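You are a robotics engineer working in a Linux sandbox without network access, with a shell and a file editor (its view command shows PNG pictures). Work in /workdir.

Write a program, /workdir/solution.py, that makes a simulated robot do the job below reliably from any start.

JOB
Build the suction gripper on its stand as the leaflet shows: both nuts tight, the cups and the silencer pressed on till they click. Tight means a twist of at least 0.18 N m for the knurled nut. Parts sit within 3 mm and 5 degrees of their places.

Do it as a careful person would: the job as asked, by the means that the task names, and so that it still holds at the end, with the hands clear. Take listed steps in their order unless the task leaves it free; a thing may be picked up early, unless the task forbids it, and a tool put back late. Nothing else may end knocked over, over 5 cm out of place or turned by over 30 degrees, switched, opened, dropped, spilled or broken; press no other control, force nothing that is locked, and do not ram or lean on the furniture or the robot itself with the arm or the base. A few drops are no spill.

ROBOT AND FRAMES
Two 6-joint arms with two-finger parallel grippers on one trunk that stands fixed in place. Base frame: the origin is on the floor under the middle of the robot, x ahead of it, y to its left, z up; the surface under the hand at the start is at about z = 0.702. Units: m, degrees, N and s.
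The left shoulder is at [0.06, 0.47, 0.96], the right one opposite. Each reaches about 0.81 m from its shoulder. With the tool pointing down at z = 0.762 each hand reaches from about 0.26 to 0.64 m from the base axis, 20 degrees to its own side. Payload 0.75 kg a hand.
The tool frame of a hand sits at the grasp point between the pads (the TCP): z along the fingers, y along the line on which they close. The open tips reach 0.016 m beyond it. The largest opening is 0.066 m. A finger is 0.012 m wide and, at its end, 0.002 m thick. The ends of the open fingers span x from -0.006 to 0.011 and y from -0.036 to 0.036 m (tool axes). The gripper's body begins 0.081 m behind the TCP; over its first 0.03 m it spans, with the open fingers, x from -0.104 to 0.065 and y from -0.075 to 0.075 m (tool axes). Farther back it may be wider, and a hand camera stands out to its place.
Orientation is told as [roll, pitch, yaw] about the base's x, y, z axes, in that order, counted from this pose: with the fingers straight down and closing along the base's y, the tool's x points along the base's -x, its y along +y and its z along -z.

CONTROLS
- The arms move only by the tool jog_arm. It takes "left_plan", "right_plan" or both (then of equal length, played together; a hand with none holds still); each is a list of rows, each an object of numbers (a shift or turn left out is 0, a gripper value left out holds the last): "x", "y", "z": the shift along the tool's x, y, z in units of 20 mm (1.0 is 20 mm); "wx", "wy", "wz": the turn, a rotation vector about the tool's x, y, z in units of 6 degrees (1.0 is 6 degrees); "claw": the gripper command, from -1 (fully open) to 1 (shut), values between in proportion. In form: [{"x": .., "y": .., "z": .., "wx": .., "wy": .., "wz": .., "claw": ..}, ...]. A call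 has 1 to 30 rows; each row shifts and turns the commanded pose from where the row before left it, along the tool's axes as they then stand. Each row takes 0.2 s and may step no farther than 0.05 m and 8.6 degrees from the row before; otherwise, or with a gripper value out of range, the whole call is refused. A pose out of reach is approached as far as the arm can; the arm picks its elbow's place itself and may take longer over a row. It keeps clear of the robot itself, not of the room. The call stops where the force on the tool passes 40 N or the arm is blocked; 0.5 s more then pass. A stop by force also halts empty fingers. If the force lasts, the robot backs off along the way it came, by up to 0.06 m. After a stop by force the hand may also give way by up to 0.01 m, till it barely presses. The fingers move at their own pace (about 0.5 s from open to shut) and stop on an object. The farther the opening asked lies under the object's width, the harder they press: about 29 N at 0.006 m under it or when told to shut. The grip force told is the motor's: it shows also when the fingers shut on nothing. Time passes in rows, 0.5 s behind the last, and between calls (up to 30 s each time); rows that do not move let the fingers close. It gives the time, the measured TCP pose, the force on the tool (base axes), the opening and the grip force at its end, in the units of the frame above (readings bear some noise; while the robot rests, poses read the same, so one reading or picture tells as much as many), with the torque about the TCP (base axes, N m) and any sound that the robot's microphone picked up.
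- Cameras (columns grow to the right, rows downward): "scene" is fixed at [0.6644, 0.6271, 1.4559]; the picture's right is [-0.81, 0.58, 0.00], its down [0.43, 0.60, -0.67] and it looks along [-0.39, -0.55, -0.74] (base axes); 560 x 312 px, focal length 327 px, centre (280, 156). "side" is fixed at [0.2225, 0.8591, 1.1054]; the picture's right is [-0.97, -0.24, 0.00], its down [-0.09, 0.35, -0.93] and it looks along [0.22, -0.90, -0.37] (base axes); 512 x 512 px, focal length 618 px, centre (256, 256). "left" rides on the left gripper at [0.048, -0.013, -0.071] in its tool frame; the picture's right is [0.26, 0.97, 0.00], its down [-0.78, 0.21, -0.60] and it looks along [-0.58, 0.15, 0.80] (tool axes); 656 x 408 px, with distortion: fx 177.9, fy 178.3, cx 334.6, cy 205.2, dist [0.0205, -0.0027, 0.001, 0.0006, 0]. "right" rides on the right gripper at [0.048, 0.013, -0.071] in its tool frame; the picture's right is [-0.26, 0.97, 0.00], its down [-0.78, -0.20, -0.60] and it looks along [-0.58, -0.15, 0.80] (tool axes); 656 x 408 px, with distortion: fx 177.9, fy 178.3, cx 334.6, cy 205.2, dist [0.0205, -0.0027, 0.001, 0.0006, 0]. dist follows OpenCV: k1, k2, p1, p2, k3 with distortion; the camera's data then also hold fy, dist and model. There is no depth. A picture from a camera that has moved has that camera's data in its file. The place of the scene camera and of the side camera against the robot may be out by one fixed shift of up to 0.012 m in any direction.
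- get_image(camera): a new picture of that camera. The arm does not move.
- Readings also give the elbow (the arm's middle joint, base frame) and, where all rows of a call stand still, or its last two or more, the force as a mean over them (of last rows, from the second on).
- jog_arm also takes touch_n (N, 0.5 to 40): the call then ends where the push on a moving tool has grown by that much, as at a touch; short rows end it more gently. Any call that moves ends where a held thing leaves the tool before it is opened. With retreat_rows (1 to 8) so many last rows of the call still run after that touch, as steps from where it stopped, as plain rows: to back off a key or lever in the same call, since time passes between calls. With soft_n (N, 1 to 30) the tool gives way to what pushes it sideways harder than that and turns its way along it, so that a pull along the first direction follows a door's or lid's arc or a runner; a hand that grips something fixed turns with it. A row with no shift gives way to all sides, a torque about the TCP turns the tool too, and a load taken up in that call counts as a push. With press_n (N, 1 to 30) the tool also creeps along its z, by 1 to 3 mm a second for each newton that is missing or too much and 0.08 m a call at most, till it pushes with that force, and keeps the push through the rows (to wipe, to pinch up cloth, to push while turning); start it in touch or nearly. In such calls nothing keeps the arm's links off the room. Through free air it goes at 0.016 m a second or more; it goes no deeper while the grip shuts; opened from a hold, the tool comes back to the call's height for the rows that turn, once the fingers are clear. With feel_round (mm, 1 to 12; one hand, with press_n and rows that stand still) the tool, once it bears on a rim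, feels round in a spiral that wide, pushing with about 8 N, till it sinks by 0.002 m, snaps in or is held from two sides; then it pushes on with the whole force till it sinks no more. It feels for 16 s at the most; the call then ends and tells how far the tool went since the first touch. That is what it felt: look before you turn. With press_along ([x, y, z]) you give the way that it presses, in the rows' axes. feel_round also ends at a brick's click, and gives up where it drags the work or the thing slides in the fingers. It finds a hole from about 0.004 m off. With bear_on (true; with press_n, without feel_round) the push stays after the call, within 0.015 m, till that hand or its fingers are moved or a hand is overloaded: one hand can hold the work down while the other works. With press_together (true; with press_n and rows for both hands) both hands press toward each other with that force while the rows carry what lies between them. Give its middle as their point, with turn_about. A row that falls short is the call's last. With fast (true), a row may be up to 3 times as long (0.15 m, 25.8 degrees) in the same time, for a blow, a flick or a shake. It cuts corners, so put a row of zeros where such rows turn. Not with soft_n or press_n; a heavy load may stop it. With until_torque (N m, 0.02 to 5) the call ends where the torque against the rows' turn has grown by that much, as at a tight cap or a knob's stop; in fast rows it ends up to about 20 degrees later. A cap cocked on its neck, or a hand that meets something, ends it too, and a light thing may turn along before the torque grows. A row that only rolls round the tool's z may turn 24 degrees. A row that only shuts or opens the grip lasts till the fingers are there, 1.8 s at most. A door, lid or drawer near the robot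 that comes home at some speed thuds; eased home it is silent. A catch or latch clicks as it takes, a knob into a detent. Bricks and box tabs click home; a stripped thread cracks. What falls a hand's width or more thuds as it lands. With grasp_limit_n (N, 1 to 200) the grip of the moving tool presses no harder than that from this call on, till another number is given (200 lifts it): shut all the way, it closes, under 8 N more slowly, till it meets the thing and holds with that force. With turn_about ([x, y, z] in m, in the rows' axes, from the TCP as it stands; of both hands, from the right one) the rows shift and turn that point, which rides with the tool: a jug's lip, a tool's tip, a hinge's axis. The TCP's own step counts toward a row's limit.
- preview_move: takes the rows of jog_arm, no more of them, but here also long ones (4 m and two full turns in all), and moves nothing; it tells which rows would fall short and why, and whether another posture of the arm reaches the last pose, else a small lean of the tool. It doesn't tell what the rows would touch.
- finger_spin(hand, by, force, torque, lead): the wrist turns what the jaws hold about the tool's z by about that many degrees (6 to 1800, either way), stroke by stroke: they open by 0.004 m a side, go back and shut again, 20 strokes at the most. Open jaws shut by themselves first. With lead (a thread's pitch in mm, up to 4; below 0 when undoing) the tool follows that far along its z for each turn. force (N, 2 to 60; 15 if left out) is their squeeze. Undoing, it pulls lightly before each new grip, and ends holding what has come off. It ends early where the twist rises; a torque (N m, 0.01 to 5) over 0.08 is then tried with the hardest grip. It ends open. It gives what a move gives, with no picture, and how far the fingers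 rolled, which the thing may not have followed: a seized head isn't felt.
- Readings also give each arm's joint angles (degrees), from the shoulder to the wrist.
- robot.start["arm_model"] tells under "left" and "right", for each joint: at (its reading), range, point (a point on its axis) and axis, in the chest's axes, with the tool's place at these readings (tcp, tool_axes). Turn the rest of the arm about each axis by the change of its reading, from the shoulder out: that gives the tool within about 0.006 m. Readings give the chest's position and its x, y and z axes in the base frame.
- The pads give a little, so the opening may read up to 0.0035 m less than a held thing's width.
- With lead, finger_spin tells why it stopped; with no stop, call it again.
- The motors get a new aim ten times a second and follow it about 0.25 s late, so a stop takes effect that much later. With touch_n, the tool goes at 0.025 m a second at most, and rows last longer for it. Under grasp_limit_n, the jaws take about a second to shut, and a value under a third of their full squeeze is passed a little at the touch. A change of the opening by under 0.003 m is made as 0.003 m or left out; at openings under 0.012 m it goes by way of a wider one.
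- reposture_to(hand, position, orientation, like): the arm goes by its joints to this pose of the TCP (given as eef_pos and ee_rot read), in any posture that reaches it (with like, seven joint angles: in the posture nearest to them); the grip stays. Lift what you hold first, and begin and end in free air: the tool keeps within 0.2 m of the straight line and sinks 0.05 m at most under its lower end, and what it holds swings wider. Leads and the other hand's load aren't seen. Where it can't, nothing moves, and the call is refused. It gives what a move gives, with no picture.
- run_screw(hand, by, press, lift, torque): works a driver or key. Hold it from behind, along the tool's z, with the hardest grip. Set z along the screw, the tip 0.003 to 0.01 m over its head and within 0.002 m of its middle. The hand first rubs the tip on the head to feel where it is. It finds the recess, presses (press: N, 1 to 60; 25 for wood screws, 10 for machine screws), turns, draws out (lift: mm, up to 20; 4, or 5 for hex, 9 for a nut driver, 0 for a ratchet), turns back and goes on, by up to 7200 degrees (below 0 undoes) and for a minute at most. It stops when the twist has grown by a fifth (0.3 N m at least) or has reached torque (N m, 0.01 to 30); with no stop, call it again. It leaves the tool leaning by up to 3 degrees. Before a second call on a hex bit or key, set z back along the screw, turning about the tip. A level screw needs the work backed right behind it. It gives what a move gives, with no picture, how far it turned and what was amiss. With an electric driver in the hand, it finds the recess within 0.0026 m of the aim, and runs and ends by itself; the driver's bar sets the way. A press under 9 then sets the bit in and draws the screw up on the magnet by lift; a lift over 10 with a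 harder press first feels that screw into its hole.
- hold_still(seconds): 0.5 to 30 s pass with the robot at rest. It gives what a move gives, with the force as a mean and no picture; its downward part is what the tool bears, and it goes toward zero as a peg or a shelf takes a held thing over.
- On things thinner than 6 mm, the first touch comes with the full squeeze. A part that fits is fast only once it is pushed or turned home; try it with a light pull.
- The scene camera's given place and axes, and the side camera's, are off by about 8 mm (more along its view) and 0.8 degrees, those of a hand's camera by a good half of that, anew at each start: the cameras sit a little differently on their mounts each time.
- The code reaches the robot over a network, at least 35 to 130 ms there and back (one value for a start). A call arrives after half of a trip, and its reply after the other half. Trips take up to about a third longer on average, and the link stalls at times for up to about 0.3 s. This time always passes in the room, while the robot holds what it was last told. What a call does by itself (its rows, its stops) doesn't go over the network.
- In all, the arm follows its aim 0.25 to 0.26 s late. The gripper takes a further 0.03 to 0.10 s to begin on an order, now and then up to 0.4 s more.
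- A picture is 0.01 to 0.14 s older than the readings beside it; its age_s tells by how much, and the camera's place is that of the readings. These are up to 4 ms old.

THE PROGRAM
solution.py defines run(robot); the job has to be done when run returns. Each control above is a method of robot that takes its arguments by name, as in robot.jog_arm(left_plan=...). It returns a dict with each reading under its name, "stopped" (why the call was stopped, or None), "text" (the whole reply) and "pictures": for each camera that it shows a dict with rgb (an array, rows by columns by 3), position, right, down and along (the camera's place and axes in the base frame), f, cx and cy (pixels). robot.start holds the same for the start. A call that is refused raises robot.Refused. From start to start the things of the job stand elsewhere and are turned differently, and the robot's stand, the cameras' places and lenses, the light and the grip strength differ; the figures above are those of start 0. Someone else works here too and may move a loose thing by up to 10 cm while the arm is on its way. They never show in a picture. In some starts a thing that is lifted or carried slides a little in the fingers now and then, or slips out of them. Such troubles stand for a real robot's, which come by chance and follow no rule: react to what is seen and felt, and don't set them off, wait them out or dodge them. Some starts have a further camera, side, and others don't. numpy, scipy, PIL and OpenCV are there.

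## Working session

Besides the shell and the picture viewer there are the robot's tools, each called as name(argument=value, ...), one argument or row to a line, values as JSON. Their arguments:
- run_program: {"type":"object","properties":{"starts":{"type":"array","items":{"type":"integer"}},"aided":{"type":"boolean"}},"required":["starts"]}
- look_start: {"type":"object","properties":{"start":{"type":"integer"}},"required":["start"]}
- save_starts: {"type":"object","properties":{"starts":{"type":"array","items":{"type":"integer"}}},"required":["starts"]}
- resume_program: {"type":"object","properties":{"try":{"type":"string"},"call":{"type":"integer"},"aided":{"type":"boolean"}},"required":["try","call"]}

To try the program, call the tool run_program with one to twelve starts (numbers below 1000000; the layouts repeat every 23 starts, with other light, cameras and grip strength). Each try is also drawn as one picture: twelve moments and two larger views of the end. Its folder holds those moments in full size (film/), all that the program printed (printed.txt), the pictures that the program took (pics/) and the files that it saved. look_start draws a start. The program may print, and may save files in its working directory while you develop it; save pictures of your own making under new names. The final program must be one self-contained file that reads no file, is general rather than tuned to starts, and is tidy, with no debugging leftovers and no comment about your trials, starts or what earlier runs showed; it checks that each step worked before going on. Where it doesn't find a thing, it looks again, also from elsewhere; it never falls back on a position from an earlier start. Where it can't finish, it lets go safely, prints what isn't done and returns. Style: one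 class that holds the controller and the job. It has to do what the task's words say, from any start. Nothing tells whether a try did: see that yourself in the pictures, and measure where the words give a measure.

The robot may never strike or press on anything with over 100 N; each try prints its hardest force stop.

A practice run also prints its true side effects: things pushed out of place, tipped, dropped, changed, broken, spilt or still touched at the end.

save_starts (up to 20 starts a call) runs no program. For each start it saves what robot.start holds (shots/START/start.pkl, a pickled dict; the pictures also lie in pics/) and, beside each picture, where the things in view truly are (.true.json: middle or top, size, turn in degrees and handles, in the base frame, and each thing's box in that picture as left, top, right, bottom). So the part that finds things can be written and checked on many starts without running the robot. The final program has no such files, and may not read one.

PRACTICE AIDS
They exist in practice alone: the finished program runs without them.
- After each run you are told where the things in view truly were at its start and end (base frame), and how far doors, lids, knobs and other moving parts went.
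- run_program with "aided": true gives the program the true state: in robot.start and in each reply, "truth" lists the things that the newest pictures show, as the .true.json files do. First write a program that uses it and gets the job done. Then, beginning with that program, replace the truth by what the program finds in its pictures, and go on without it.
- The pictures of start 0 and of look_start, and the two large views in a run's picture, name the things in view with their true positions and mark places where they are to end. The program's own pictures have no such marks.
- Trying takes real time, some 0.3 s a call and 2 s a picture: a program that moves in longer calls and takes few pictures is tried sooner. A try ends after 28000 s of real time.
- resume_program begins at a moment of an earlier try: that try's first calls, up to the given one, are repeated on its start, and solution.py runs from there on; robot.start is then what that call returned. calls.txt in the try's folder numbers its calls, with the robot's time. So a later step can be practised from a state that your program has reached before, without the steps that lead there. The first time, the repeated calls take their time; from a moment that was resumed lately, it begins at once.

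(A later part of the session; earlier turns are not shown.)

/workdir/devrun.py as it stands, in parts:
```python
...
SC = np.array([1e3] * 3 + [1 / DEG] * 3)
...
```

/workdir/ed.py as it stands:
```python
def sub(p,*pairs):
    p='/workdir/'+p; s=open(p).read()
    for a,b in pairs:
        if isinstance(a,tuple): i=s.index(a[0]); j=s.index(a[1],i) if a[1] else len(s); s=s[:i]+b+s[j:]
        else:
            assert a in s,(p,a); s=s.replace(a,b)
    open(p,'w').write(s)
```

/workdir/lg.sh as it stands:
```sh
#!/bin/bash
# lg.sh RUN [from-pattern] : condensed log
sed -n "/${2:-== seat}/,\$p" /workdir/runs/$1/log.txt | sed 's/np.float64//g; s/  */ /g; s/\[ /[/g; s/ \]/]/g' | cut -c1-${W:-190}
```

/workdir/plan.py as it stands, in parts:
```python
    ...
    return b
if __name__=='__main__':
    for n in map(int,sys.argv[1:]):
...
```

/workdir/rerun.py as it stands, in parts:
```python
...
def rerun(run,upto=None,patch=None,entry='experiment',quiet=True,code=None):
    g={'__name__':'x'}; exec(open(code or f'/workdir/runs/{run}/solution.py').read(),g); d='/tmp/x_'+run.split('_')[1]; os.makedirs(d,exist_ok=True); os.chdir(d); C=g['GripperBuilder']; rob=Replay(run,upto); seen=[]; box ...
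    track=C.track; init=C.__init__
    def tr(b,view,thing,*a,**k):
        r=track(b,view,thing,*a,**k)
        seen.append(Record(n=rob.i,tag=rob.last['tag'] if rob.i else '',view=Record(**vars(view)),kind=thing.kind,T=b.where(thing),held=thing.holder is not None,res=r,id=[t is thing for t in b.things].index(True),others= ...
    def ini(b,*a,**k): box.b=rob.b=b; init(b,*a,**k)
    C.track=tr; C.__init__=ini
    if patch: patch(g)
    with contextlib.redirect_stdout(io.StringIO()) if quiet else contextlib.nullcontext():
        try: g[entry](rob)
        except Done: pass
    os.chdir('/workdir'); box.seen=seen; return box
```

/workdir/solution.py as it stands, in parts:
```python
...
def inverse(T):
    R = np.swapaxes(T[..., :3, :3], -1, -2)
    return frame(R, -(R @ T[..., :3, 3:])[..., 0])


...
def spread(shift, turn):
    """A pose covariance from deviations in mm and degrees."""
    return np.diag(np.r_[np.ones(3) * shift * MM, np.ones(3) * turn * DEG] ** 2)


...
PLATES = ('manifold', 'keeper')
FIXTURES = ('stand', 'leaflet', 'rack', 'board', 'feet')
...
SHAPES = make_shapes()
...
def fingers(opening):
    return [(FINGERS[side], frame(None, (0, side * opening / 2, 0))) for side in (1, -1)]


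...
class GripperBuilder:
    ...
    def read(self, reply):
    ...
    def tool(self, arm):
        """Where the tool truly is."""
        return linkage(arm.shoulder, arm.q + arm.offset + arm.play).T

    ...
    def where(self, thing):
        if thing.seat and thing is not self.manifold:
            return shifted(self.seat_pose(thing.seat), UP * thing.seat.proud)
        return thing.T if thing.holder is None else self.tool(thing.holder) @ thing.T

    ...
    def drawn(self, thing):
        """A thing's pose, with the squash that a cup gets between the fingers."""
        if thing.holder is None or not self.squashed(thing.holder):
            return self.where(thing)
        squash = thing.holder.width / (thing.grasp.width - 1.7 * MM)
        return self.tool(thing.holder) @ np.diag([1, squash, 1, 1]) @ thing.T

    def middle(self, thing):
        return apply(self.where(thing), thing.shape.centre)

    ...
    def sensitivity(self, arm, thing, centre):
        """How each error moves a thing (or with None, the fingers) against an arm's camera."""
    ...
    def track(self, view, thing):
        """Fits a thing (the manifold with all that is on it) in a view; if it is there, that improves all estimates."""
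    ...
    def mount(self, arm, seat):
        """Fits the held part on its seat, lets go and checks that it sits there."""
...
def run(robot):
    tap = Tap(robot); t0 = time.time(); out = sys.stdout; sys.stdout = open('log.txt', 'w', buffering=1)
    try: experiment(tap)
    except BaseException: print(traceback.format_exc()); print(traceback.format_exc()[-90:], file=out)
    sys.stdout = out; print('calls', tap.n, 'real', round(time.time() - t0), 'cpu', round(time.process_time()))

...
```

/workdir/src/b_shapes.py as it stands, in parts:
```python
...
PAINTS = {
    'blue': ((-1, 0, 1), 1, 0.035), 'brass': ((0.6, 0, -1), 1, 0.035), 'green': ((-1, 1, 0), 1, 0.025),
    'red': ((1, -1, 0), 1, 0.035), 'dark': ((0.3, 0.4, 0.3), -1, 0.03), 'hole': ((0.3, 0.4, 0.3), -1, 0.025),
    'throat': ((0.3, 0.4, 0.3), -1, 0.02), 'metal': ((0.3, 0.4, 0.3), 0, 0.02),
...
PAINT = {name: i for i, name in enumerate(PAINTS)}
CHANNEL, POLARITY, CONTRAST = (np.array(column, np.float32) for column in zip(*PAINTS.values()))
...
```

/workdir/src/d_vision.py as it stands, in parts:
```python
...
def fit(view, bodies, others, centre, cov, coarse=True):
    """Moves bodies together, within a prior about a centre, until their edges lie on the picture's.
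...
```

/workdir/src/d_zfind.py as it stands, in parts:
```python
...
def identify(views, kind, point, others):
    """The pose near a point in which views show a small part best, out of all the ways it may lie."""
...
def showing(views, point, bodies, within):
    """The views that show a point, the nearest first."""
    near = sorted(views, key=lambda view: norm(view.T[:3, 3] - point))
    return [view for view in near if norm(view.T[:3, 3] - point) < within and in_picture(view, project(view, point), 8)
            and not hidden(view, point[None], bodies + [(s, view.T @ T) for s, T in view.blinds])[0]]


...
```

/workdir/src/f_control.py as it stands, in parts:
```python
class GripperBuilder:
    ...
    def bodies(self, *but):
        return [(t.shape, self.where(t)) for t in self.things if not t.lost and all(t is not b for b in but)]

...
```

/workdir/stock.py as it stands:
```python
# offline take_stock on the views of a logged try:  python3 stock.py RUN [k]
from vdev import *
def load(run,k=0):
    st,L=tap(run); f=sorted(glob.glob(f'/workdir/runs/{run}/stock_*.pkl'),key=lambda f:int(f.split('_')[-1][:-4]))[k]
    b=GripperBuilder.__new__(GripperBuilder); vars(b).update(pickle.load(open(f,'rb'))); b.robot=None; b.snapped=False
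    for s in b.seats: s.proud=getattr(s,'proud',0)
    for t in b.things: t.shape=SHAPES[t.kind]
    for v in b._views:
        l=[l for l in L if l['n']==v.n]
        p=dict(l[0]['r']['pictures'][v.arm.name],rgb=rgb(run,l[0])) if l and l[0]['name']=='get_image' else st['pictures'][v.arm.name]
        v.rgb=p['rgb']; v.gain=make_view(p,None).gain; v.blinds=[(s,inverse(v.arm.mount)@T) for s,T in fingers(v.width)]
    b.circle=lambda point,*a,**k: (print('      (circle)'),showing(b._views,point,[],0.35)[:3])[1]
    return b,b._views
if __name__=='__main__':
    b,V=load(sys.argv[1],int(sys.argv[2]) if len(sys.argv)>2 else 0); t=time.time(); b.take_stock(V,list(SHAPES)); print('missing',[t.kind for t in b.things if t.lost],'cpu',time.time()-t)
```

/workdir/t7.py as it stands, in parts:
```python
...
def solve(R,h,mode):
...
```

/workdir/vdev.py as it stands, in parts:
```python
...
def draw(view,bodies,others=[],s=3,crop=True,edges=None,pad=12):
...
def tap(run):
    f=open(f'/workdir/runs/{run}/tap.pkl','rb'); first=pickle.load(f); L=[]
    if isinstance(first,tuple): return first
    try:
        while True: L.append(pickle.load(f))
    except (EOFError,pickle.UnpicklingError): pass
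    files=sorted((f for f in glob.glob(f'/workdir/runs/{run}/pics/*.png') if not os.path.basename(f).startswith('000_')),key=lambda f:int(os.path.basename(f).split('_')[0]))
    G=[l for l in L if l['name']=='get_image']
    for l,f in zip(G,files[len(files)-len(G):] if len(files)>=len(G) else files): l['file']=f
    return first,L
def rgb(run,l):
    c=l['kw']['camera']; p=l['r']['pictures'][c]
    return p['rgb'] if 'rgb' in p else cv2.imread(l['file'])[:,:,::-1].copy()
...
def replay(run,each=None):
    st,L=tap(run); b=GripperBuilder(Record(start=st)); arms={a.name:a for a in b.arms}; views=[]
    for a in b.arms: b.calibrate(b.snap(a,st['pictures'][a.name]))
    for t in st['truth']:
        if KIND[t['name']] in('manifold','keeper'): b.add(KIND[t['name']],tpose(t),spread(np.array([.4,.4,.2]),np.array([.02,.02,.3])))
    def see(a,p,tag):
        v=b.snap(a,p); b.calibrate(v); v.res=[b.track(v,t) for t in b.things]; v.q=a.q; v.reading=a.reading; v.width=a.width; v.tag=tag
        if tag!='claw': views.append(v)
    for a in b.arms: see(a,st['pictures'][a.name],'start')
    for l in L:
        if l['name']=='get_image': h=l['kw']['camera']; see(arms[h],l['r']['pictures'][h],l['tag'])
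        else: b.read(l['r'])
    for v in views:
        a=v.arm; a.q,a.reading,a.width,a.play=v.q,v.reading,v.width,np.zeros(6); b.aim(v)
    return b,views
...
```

```bash
cd /workdir; sed -n 30,60p vdev.py; cat > replay.py <<'E'
# replays a logged try with its own code and stores every track() call: python3 replay.py RUN  -> /tmp/seen_RUN.pkl
from vdev import *
import io,contextlib
class Done(BaseException): pass
class Replay:
    class Refused(Exception): pass
    def __init__(s,run,upto): s.run=run; s.start,s.L=tap(run); s.n=0; s.upto=upto or len(s.L); s.truth=None
    def __getattr__(s,name):
        def call(**kw):
            if s.n>=s.upto: raise Done()
            l=s.L[s.n]; s.n+=1; r=dict(l['r'])
            if l['name']!=name: print('DIVERGED',s.n,file=sys.stderr); raise Done()
            if name=='get_image': c=kw['camera']; r['pictures']={c:dict(r['pictures'][c],rgb=rgb(s.run,l))}
            return r
        return call
def replay(run,upto=None):
    g={'__name__':'x'}; exec(open(f'/workdir/runs/{run}/solution.py').read(),g); g['save']=lambda *a:None
    C=g['GripperBuilder']; rob=Replay(run,upto); seen=[]; track=C.track
    def tr(b,view,thing,*a,**k):
        if thing.kind not in PLATES+FIXTURES or thing.holder:
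            c=b.middle(thing); H=b.sensitivity(view.arm,thing,c)
            seen.append(dict(n=view.n,arm=view.arm.name,view={k:v for k,v in vars(view).items() if k in('gain','lens','T','bend','width')},mount=view.arm.mount.copy(),kind=thing.kind,T=b.drawn(thing),centre=c,prior=H@b.cov@H.T+spread(.15,.1),held=thing.holder is not None,
                 others=[(t.kind,b.where(t)) for t in b.things if t is not thing and not t.lost],tool=b.tool(view.arm)))
            seen[-1]['good']=r=track(b,view,thing,*a,**k); seen[-1]['after']=b.drawn(thing); return r
        return track(b,view,thing,*a,**k)
    C.track=tr
    with contextlib.redirect_stdout(io.StringIO()):
        try: g['experiment'](rob)
        except Done: pass
    pickle.dump(seen,open(f'/tmp/seen_{run}.pkl','wb')); print(run,len(seen),rob.n)
def load(run):
    st,L=tap(run); S=[Record(**s) for s in pickle.load(open(f'/tmp/seen_{run}.pkl','rb'))]
    for s in S: s.run=run; s.l=L[s.n-1]
    return S
def viewof(s):
    v=Record(**s.view); v.rgb=rgb(s.run,s.l); v.blinds=[(h,inverse(s.mount)@T) for h,T in fingers(v.width)]; return v
def others(s): return [(SHAPES[k],T) for k,T in s.others]
if __name__=='__main__':
    for run in sys.argv[1:]: replay(run)
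E
(timeout 560 python3 replay.py 021_start0 021_start11 021_start22 021_start9 > /tmp/r1.txt 2>&1 &) ; timeout 560 python3 replay.py 021_start4 021_start6 021_start2 2>&1 | tail; cat /tmp/r1.txt | tail
```

```text
        out[h]=M
    return out
SC=np.array([1e3]*3+[1/DEG]*3)
for f in ['']: exec(compile(''.join(open(f).read() for f in sorted(glob.glob('/workdir/src/[f-y]_*.py'))),'cls','exec'))
def tap(run):
    f=open(f'/workdir/runs/{run}/tap.pkl','rb'); first=pickle.load(f); L=[]
    if isinstance(first,tuple): return first
    try:
        while True: L.append(pickle.load(f))
    except (EOFError,pickle.UnpicklingError): pass
    files=sorted((f for f in glob.glob(f'/workdir/runs/{run}/pics/*.png') if not os.path.basename(f).startswith('000_')),key=lambda f:int(os.path.basename(f).split('_')[0]))
    G=[l for l in L if l['name']=='get_image']
    for l,f in zip(G,files[len(files)-len(G):] if len(files)>=len(G) else files): l['file']=f
    return first,L
def rgb(run,l):
    c=l['kw']['camera']; p=l['r']['pictures'][c]
    return p['rgb'] if 'rgb' in p else cv2.imread(l['file'])[:,:,::-1].copy()
def pics(run,tag=None): return [(list(l['r']['pictures'].values())[0]) for l in tap(run)[1] if l['name']=='get_image' and (tag is None or l['tag'] in tag)]
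KIND={'gripper manifold':'manifold','keeper plate':'keeper','suction stem':'stem','spacer':'spacer','green suction cup':'green','red suction cup':'red','orange suction cup':'orange','knurled nut':'nut'}
def tpose(t):
    k=KIND[t['name']]; c=np.array(t['centre']); R=spin(2,t['yaw']*DEG)
    if k in('manifold','keeper','stem','spacer') and t['tilt']<3: c[2]=t['foot_top_z'][0]; return frame(R,c-R@[.02*(k=='manifold'),0,0])
def replay(run,each=None):
    st,L=tap(run); b=GripperBuilder(Record(start=st)); arms={a.name:a for a in b.arms}; views=[]
    for a in b.arms: b.calibrate(b.snap(a,st['pictures'][a.name]))
    for t in st['truth']:
        if KIND[t['name']] in('manifold','keeper'): b.add(KIND[t['name']],tpose(t),spread(np.array([.4,.4,.2]),np.array([.02,.02,.3])))
    def see(a,p,tag):
        v=b.snap(a,p); b.calibrate(v); v.res=[b.track(v,t) for t in b.things]; v.q=a.q; v.reading=a.reading; v.width=a.width; v.tag=tag
        if tag!='claw': views.append(v)
    for a in b.arms: see(a,st['pictures'][a.name],'start')
failed []
021_start4 186 1200
failed []
021_start6 272 1634
021_start2 256 2032
failed [11]
021_start0 254 1235
failed []
021_start11 254 1438
failed []
021_start22 343 1878
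failed []
021_start9 209 1234
```

```bash
cd /workdir; cat > /tmp/d.py <<'E'
import sys; sys.path.insert(0,'/workdir')
from replay import *
import replay as R
runs=['021_start%d'%k for k in (0,11,22,9,4,6,2)]
S=[s for r in runs for s in load(r)]
first={}
for s in S:
    if s.held: first.setdefault((s.run,s.n),s)
if __name__=='__main__':
  ims=[]
  for run,n in [(0,799),(0,1018),(11,1227),(11,1260),(22,1646),(22,1707),(4,1062),(4,1179),(6,1390),(9,1037)]:
    s=first['021_start%d'%run,n]; v=viewof(s); f=fit(v,[(SHAPES[s.kind],s.T)],others(s),s.centre,s.prior)
    print(run,n,'%.2f/%d q%.2f'%(f.share,f.count,f.merit/max(f.count,1)),f.step*SC,v.gain*255)
    ims.append(cv2.resize(draw(v,None,s=300,edges=f.edges),(260,300)))
  cv2.imwrite('/workdir/v/a.png',np.vstack([np.hstack(ims[:5]),np.hstack(ims[5:])])[:,:,::-1])
E
python3 /tmp/d.py
```

```text
0 799 0.56/45 q0.21 [-0.62 -0.34  0.23  0.13 -0.91  0.  ] [1.66 1.66 1.71]
0 1018 0.50/32 q0.14 [ 0.29 -0.02  0.37 -7.05 15.94 -0.82] [1.72 1.72 1.77]
11 1227 0.59/36 q0.30 [ 0.12  0.05  0.11 -0.33  0.11 -0.01] [1.61 1.69 1.87]
11 1260 0.46/38 q-0.12 [ -0.26   0.19  -1.34   4.89 -11.88   0.66] [1.48 1.55 1.73]
22 1646 0.58/30 q0.13 [ 0.16  0.07 -0.18 -0.07  4.33  0.07] [1.99 2.04 2.3 ]
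22 1707 0.57/25 q0.05 [-3.76 -0.21  0.52  0.9   0.05  0.06] [1.93 1.99 2.24]
4 1062 0.55/41 q0.21 [-1.75 -0.99  0.97  1.01 -3.11 -0.06] [1.44 1.46 1.6 ]
4 1179 0.57/47 q0.34 [ 0.23  3.27 -1.16 -3.61 -0.15  0.05] [1.62 1.63 1.8 ]
6 1390 0.38/23 q-0.09 [ 0.92 -0.   -0.09 -2.61  4.59 -0.1 ] [1.29 1.32 1.41]
9 1037 0.49/36 q0.19 [-0.64 -0.    0.34 -0.5   0.01 -0.05] [1.55 1.55 1.63]
```

View /workdir/v/a.png

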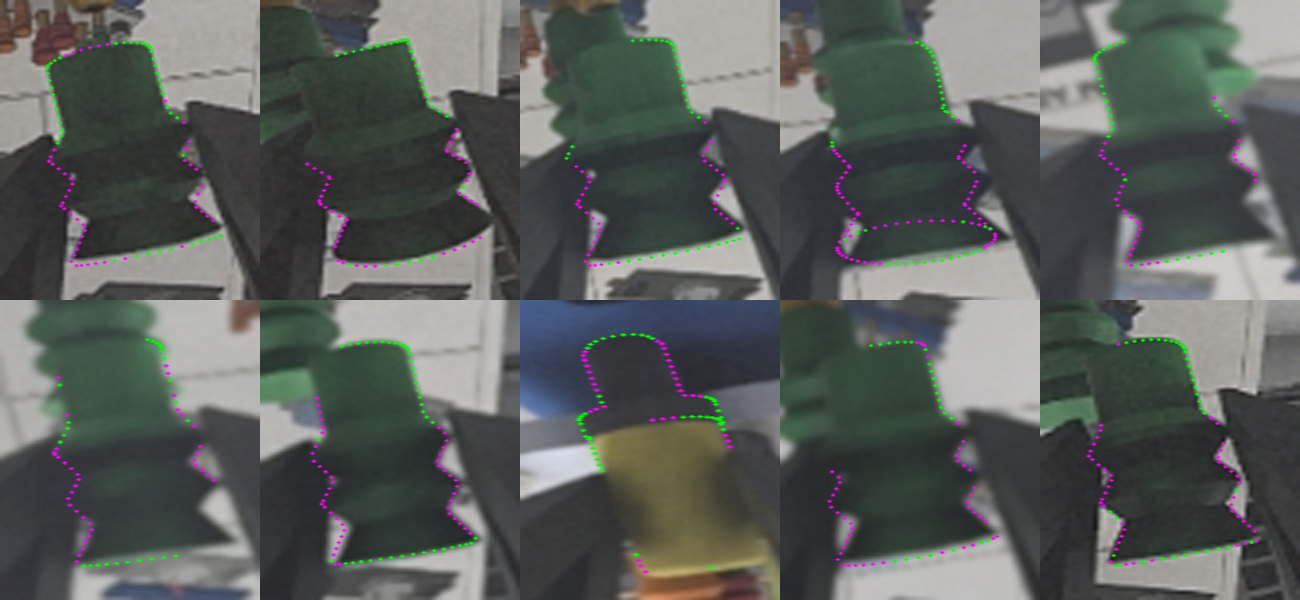

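```bash
cd /workdir; cat > /tmp/e.py <<'E'
import sys; sys.path.insert(0,'/tmp')
from d import *
def good(f,prior): return (f.count >= 20 and f.merit > (0.25 if f.share >= 0.62 else 0.45) * f.count and f.share >= 0.48 and f.step @ np.linalg.solve(prior + spread(0.2, 0.2), f.step) < 40)
uniq={}
for s in S: uniq.setdefault((s.run,s.n,s.kind),s)
def test(kind,paint,variants):
    X=[s for s in uniq.values() if s.kind==kind]; V=[viewof(s) for s in X]; old=CHANNEL[PAINT[paint]].copy(),CONTRAST[PAINT[paint]]
    for w,c in variants:
        CHANNEL[PAINT[paint]]=w; CONTRAST[PAINT[paint]]=c
        F=[fit(v,[(SHAPES[s.kind],s.T)],others(s),s.centre,s.prior) for s,v in zip(X,V)]
        for held in (True,False):
            I=[i for i,s in enumerate(X) if s.held==held]
            print(kind,w,c,'held' if held else 'loose',len(I),'bad',sum(not good(F[i],X[i].prior) for i in I),'share %.2f q %.2f'%(np.mean([F[i].share for i in I]),np.median([F[i].merit/max(F[i].count,1) for i in I])),'swell',np.median([F[i].swell for i in I if F[i].edges],0),end=' | ')
        print()
    CHANNEL[PAINT[paint]],CONTRAST[PAINT[paint]]=old
if __name__=='__main__':
  test('green','green',[((-1,1,0),.025),((-1.15,1,0),.025),((-1.3,1,0),.03),((-1.5,1,0),.035),((-1,1,-.3),.03)])
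  test('red','red',[((1,-1,0),.035),((1,-1.3,0),.04),((.8,-1,0),.035)])
  for k in('spacer','silencer'): test(k,'dark',[((.3,.4,.3),.03),((0,.3,.7),.03),((-.3,.3,1),.03)])
E
python3 /tmp/e.py
```

```text
green (-1, 1, 0) 0.025 held 172 bad 72 share 0.67 q 0.37 swell [-0.2  0. ] | green (-1, 1, 0) 0.025 loose 66 bad 1 share 0.94 q 0.71 swell [-0.25  0.  ] | 
green (-1.15, 1, 0) 0.025 held 172 bad 10 share 0.91 q 0.71 swell [-0.05  0.  ] | green (-1.15, 1, 0) 0.025 loose 66 bad 1 share 0.97 q 0.85 swell [-0.1  0. ] | 
green (-1.3, 1, 0) 0.03 held 172 bad 9 share 0.92 q 0.78 swell [-0.04  0.  ] | green (-1.3, 1, 0) 0.03 loose 66 bad 1 share 0.97 q 0.88 swell [-0.03  0.  ] | 
green (-1.5, 1, 0) 0.035 held 172 bad 9 share 0.92 q 0.83 swell [-0.05  0.  ] | green (-1.5, 1, 0) 0.035 loose 66 bad 1 share 0.97 q 0.92 swell [0.01 0.  ] | 
green (-1, 1, -0.3) 0.03 held 172 bad 8 share 0.92 q 0.78 swell [-0.03  0.  ] | green (-1, 1, -0.3) 0.03 loose 66 bad 1 share 0.97 q 0.87 swell [-0.02  0.  ] | 
red (1, -1, 0) 0.035 held 106 bad 0 share 0.79 q 0.51 swell [0.05 0.  ] | red (1, -1, 0) 0.035 loose 32 bad 0 share 0.96 q 0.77 swell [-0.08  0.  ] | 
red (1, -1.3, 0) 0.04 held 106 bad 0 share 0.88 q 0.62 swell [0.22 0.  ] | red (1, -1.3, 0) 0.04 loose 32 bad 0 share 0.97 q 0.89 swell [-0.04  0.  ] | 
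red (0.8, -1, 0) 0.035 held 106 bad 0 share 0.87 q 0.57 swell [0.28 0.  ] | red (0.8, -1, 0) 0.035 loose 32 bad 0 share 0.97 q 0.83 swell [-0.09  0.  ] | 
spacer (0.3, 0.4, 0.3) 0.03 held 135 bad 11 share 0.92 q 1.03 swell [-0.06  0.4 ] | spacer (0.3, 0.4, 0.3) 0.03 loose 46 bad 0 share 0.99 q 1.14 swell [-0.24  0.16] | 
spacer (0, 0.3, 0.7) 0.03 held 135 bad 11 share 0.93 q 1.04 swell [-0.05  0.39] | spacer (0, 0.3, 0.7) 0.03 loose 46 bad 0 share 0.99 q 1.14 swell [-0.25  0.14] | 
spacer (-0.3, 0.3, 1) 0.03 held 135 bad 11 share 0.92 q 1.04 swell [-0.09  0.4 ] | spacer (-0.3, 0.3, 1) 0.03 loose 46 bad 0 share 0.99 q 1.14 swell [-0.21  0.14] | 
silencer (0.3, 0.4, 0.3) 0.03 held 47 bad 3 share 0.85 q 0.88 swell [-0.17  0.  ] | silencer (0.3, 0.4, 0.3) 0.03 loose 30 bad 0 share 0.99 q 0.90 swell [-0.1  0. ] | 
silencer (0, 0.3, 0.7) 0.03 held 47 bad 1 share 0.87 q 0.88 swell [-0.17  0.  ] | silencer (0, 0.3, 0.7) 0.03 loose 30 bad 0 share 0.98 q 0.90 swell [-0.11  0.  ] | 
silencer (-0.3, 0.3, 1) 0.03 held 47 bad 0 share 0.88 q 0.88 swell [-0.14  0.  ] | silencer (-0.3, 0.3, 1) 0.03 loose 30 bad 0 share 0.99 q 0.91 swell [-0.11  0.  ] | 
```

```bash
cd /workdir; python3 - <<'E'
from ed import sub
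sub('src/b_shapes.py',("'green': ((-1, 1, 0), 1, 0.025),","'green': ((-1.2, 1, -0.15), 1, 0.03),"),("'red': ((1, -1, 0), 1, 0.035), 'dark': ((0.3, 0.4, 0.3), -1, 0.03)","'red': ((1, -1.2, 0), 1, 0.037), 'dark': ((0, 0.3, 0.7), -1, 0.03)"))
E
W=150 ./lg.sh 021_start8 '== seat 11' | sed '/== seat 12/,$d' | grep -v 'stand\|manifold [01B]\|keeper\|hint' | tail -12; cat > /tmp/g.py <<'E'
import sys; sys.path.insert(0,'/workdir')
from stock import *
import glob
print(sorted(glob.glob('/workdir/runs/021_start8/stock*')))
b,V=load('021_start8',2)
p=np.array([.493,-.294,.715]); B=b.bodies(); some=showing(V,p,[x for x in B if x[0].blocks],.35)[:5]
f=identify(some,'nut',p,B); print(f.quality,f.merit,[(round(x.share,2),x.count,round(x.merit)) for x in f.finds])
ims=[cv2.resize(draw(v,None,s=300,edges=x.edges,pad=25),(260,260)) for v,x in zip(some,f.finds) if x.edges]
ims2=[cv2.resize(draw(v,None,s=300,edges=Record(pixels=x.edges.pixels[[x.edges.pixels[:,0].argmin(),x.edges.pixels[:,0].argmax(),x.edges.pixels[:,1].argmin(),x.edges.pixels[:,1].argmax()]]),pad=25),(260,260)) for v,x in zip(some,f.finds) if x.edges]
cv2.imwrite('/workdir/v/a.png',np.vstack([np.hstack(ims),np.hstack(ims2)])[:,:,::-1])
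E
python3 /tmp/g.py
```

```text
 landed [2.01 -1.36 0.16 -0.9 -0.65 -0.29] slow [-0.48 0.87] [-2.9, -1.0, 1.8]
 RUB nut 0 [2.43 -0.76 -2.02 0.26 -0.09 -0.17] [-5.8, -4.7, 2.5]
 #1175 right [513.64 -78.37 800.18]
 nut 0.95/96 q0.86 [0. -0. -0.8 -2.2 -1.4 -0.]
 pushed [1.47 -0.55 -3.08 -1.51 -1.12 0.07] [-10.4, -7.8, 7.8] []
 #1180 right [501.47 -106.76 833.84]
 CHECK nut q 0.64 [0.49 0.06 -4.05 -2.93 0.53 0.01]
 #1182 right [487.52 -64.6 847.63]
 CHECK nut q 0.69 [0.97 -0.03 -3.24 -1.39 1.48 -0.04]
 #1184 right [492.05 -101.82 842.18]
 CHECK nut q 0.68 [0.8 -0.02 -1.84 -0.29 2.04 0.02]
FAILED 11 the time ran out (a part is not where it was)
['/workdir/runs/021_start8/stock_1009.pkl', '/workdir/runs/021_start8/stock_1044.pkl', '/workdir/runs/021_start8/stock_1078.pkl', '/workdir/runs/021_start8/stock_1098.pkl', '/workdir/runs/021_start8/stock_1151.pkl', '/workdir/runs/021_start8/stock_1190.pkl', '/workdir/runs/021_start8/stock_1218.pkl', '/workdir/runs/021_start8/stock_1315.pkl', '/workdir/runs/021_start8/stock_1436.pkl', '/workdir/runs/021_start8/stock_1464.pkl', '/workdir/runs/021_start8/stock_1569.pkl', '/workdir/runs/021_start8/stock_1596.pkl', '/workdir/runs/021_start8/stock_1636.pkl', '/workdir/runs/021_start8/stock_1664.pkl', '/workdir/runs/021_start8/stock_502.pkl', '/workdir/runs/021_start8/stock_722.pkl', '/workdir/runs/021_start8/stock_730.pkl', '/workdir/runs/021_start8/stock_789.pkl', '/workdir/runs/021_start8/stock_79.pkl', '/workdir/runs/021_start8/stock_805.pkl', '/workdir/runs/021_start8/stock_813.pkl', '/workdir/runs/021_start8/stock_878.pkl', '/workdir/runs/021_start8/stock_900.pkl', '/workdir/runs/021_start8/stock_920.pkl', '/workdir/runs/021_start8/stock_979.pkl', '/workdir/runs/021_start8/stock_995.pkl']
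0.23619215906309646 57.630886811395534 [(np.float64(0.87), 82, 53), (np.float64(0.89), 49, 16), (np.float64(0.63), 41, -11)]
```

View /workdir/v/a.png

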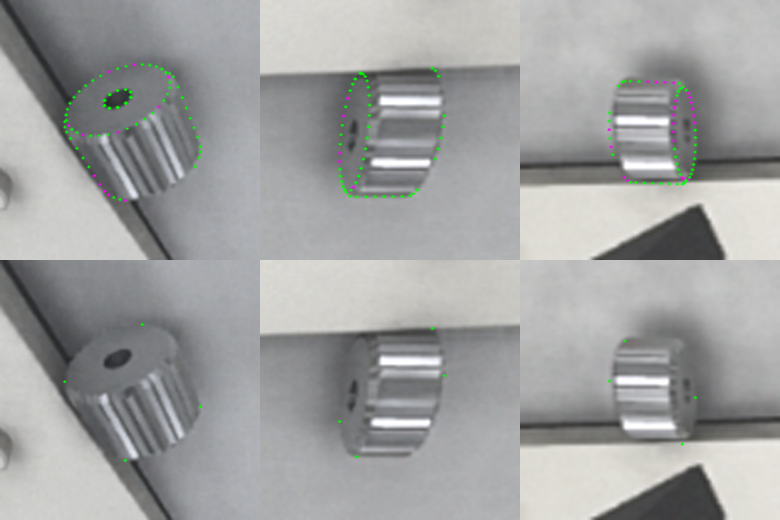

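```bash
cd /workdir; wc -l src/*.py; cat mk.sh; cat e14.py; cat devrun.py
```

```text
    99 src/a_geom.py
   133 src/b_shapes.py
    82 src/c_models.py
   197 src/d_vision.py
   130 src/d_zfind.py
    76 src/e_arm.py
   133 src/e_zroom.py
   263 src/f_control.py
    46 src/g_move.py
   208 src/h_find.py
   106 src/i_plan.py
   103 src/j_handle.py
   234 src/k_mount.py
   109 src/l_job.py
     4 src/z_run.py
  1923 total
#!/bin/bash
# mk.sh [experiment.py] : builds solution.py
cd /workdir
if [ -n "$1" ]; then cat src/[a-y]_*.py devrun.py "$@" > solution.py; else cat src/[a-z]_*.py | grep -v '#DEV$' > solution.py; fi
python3 -c "import ast;ast.parse(open('solution.py').read())" && wc -l solution.py
LIMIT=5700; PROBE=True
def experiment(robot):
    b=GripperBuilder(robot); b.survey(); failed=[]
    for k,seat in enumerate(b.seats):
        b.deadline=b.reply['time_s']+{'nut':800,'manifold':600}.get(seat.kind,400)
        if seat.kind in CUPS and not b.seats[1+k-12].done: continue
        try: steps(b,k,k+1)
        except Exception as e:
            if not isinstance(e,RuntimeError): print(traceback.format_exc())
            print('FAILED',k,e); failed.append(k)
            if seat.kind in PLATES: break
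    b.withdraw(); print('ALL FAILED',failed); print('failed',failed,file=sys.__stdout__)


# ---- development harness
import pickle, time, os, sys, traceback
np.set_printoptions(suppress=True, linewidth=200, precision=2)
SC = np.array([1e3] * 3 + [1 / DEG] * 3)
LIMIT = 1500
class Overtime(BaseException): pass
class Tap:
    def __init__(s, robot):
        s._r = robot; s.start = robot.start; s.Refused = robot.Refused; s.n = 0; s.t0 = time.time(); s.tag = ''; s.truth = robot.start.get('truth')
        s.f = open('tap.pkl', 'wb'); pickle.dump(s.start, s.f)
    def __getattr__(s, name):
        def call(**kw):
            if time.time() - s.t0 > LIMIT: raise Overtime()
            r = getattr(s._r, name)(**kw); s.n += 1
            light = dict(r, pictures={c: {k: v for k, v in p.items() if k != 'rgb'} for c, p in r.get('pictures', {}).items()})
            pickle.dump(dict(name=name, kw=kw, r=light, tag=s.tag, n=s.n), s.f); s.f.flush()
            if r.get('truth'): s.truth = r['truth']
            return r
        return call
def run(robot):
    tap = Tap(robot); t0 = time.time(); out = sys.stdout; sys.stdout = open('log.txt', 'w', buffering=1)
    try: experiment(tap)
    except BaseException: print(traceback.format_exc()); print(traceback.format_exc()[-90:], file=out)
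    sys.stdout = out; print('calls', tap.n, 'real', round(time.time() - t0), 'cpu', round(time.process_time()))

def save(b, name):
    keep = b.robot; b.robot = None
    for t in b.things: t.shape = None
    reply = b.reply; b.reply = {k: v for k, v in reply.items() if k != 'pictures'}
    pickle.dump(vars(b), open(name, 'wb')); b.robot = keep
    for t in b.things: t.shape = SHAPES[t.kind]
def restore(robot, name):
    b = GripperBuilder.__new__(GripperBuilder); vars(b).update(pickle.load(open(name, 'rb'))); b.robot = robot
    for t in b.things: t.shape = SHAPES[t.kind]
    b.snapped = False; b.deadline = 1e9
    for t in b.things: vars(t).setdefault('unseen', 0)
    for seat in b.seats: vars(seat).setdefault('proud', 0.0); vars(seat).setdefault('done', seat.thing is not None)
    return b
def stamp(b, text): print('== %s  call %d  t %.0f  cpu %.0f' % (text, b.robot.n, b.reply['time_s'], time.process_time()))
_snap = GripperBuilder.snap
def snap(b, arm, picture=None):
    v = _snap(b, arm, picture); v.n = b.robot.n; print('     #%d %s' % (v.n, arm.name), b.tool(arm)[:3, 3] * 1e3); return v
GripperBuilder.snap = snap
def steps(b, first=0, last=99):
    for k, seat in list(enumerate(b.seats))[first:last]:
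        stamp(b, 'seat %d %s' % (k, seat.kind)); save(b, 'ck%d_%d.pkl' % (k, b.robot.n)); b.fill(seat)
    stamp(b, 'end'); save(b, 'ckend_%d.pkl' % b.robot.n)
_stock = GripperBuilder.take_stock
def take_stock(b, views, kinds):
    if hasattr(b.robot, 'n'):
        b._views = [Record(**{k: v for k, v in vars(view).items() if k not in ('rgb', 'blind', 'blinds')}) for view in views]
        save(b, 'stock_%d.pkl' % b.robot.n); del b._views
    _stock(b, views, kinds)
GripperBuilder.take_stock = take_stock
_look = GripperBuilder.look
def look(b, arm):
    v = _look(b, arm)
    if arm.held and b.robot.truth and arm.held.kind not in PLATES:
        m = b.middle(arm.held); t = min(b.robot.truth, key=lambda t: norm(np.array(t['centre']) - m))
        if norm(np.array(t['centre']) - m) < 0.012: print('      TRUE', t['name'], (np.array(t['centre']) - m) * 1e3, 'tilt', t['tilt'], 'est %.0f' % (np.arccos(min(1, b.where(arm.held)[2, 2])) / DEG))
    return v
GripperBuilder.look = look

def true_nut(b, seat):
    p = b.seat_pose(seat)[:3, 3]
    return [(t['yaw'], t['foot_top_z'][0]) for t in b.robot.truth or [] if 'nut' in t['name'] and norm(np.array(t['centre']) - p) < 0.03]
PROBE = False
def probe(b, way, seat):
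    if not (PROBE and seat.done): return
    print('  PROBE')
    for torque in (0.26, 0.32): b.stroke(way, seat, 30 * DEG, until_torque=torque)
    for _ in range(2): b.stroke(way, seat, 44 * DEG, fast=True)
    for torque in (0.26, 0.34): b.stroke(way, seat, 44 * DEG, fast=True, until_torque=torque)
    b.stroke(way, seat, 30 * DEG)
    arm = way.arm
    if way.grasp.cost == 0 and seat is b.seats[11]:
        b.orbit(arm, b.where(seat.thing), way.grasp.T, way.now, way.turns.mean())
        b.settle(arm, b.where(seat.thing) @ frame(spin(2, way.turns.mean())) @ way.grasp.T, 1.2 * MM, 0.006)
        r0 = b.reply
        for torque in (0.22, 0.35):
            b.read(b.robot.finger_spin(hand=arm.name, by=60, force=60, torque=torque, lead=1)); print('   SPIN', torque, true_nut(b, seat), b.sounds())
        r, q = b.reply, arm.q.copy(); b.read(b.robot.reposture_to(hand=arm.name, position=r[arm.name + '_eef_pos'], orientation=r[arm.name + '_ee_rot'], like=r[arm.name + '_joint angles']))
        arm.command = q; b.grip(arm, arm.ajar)
```

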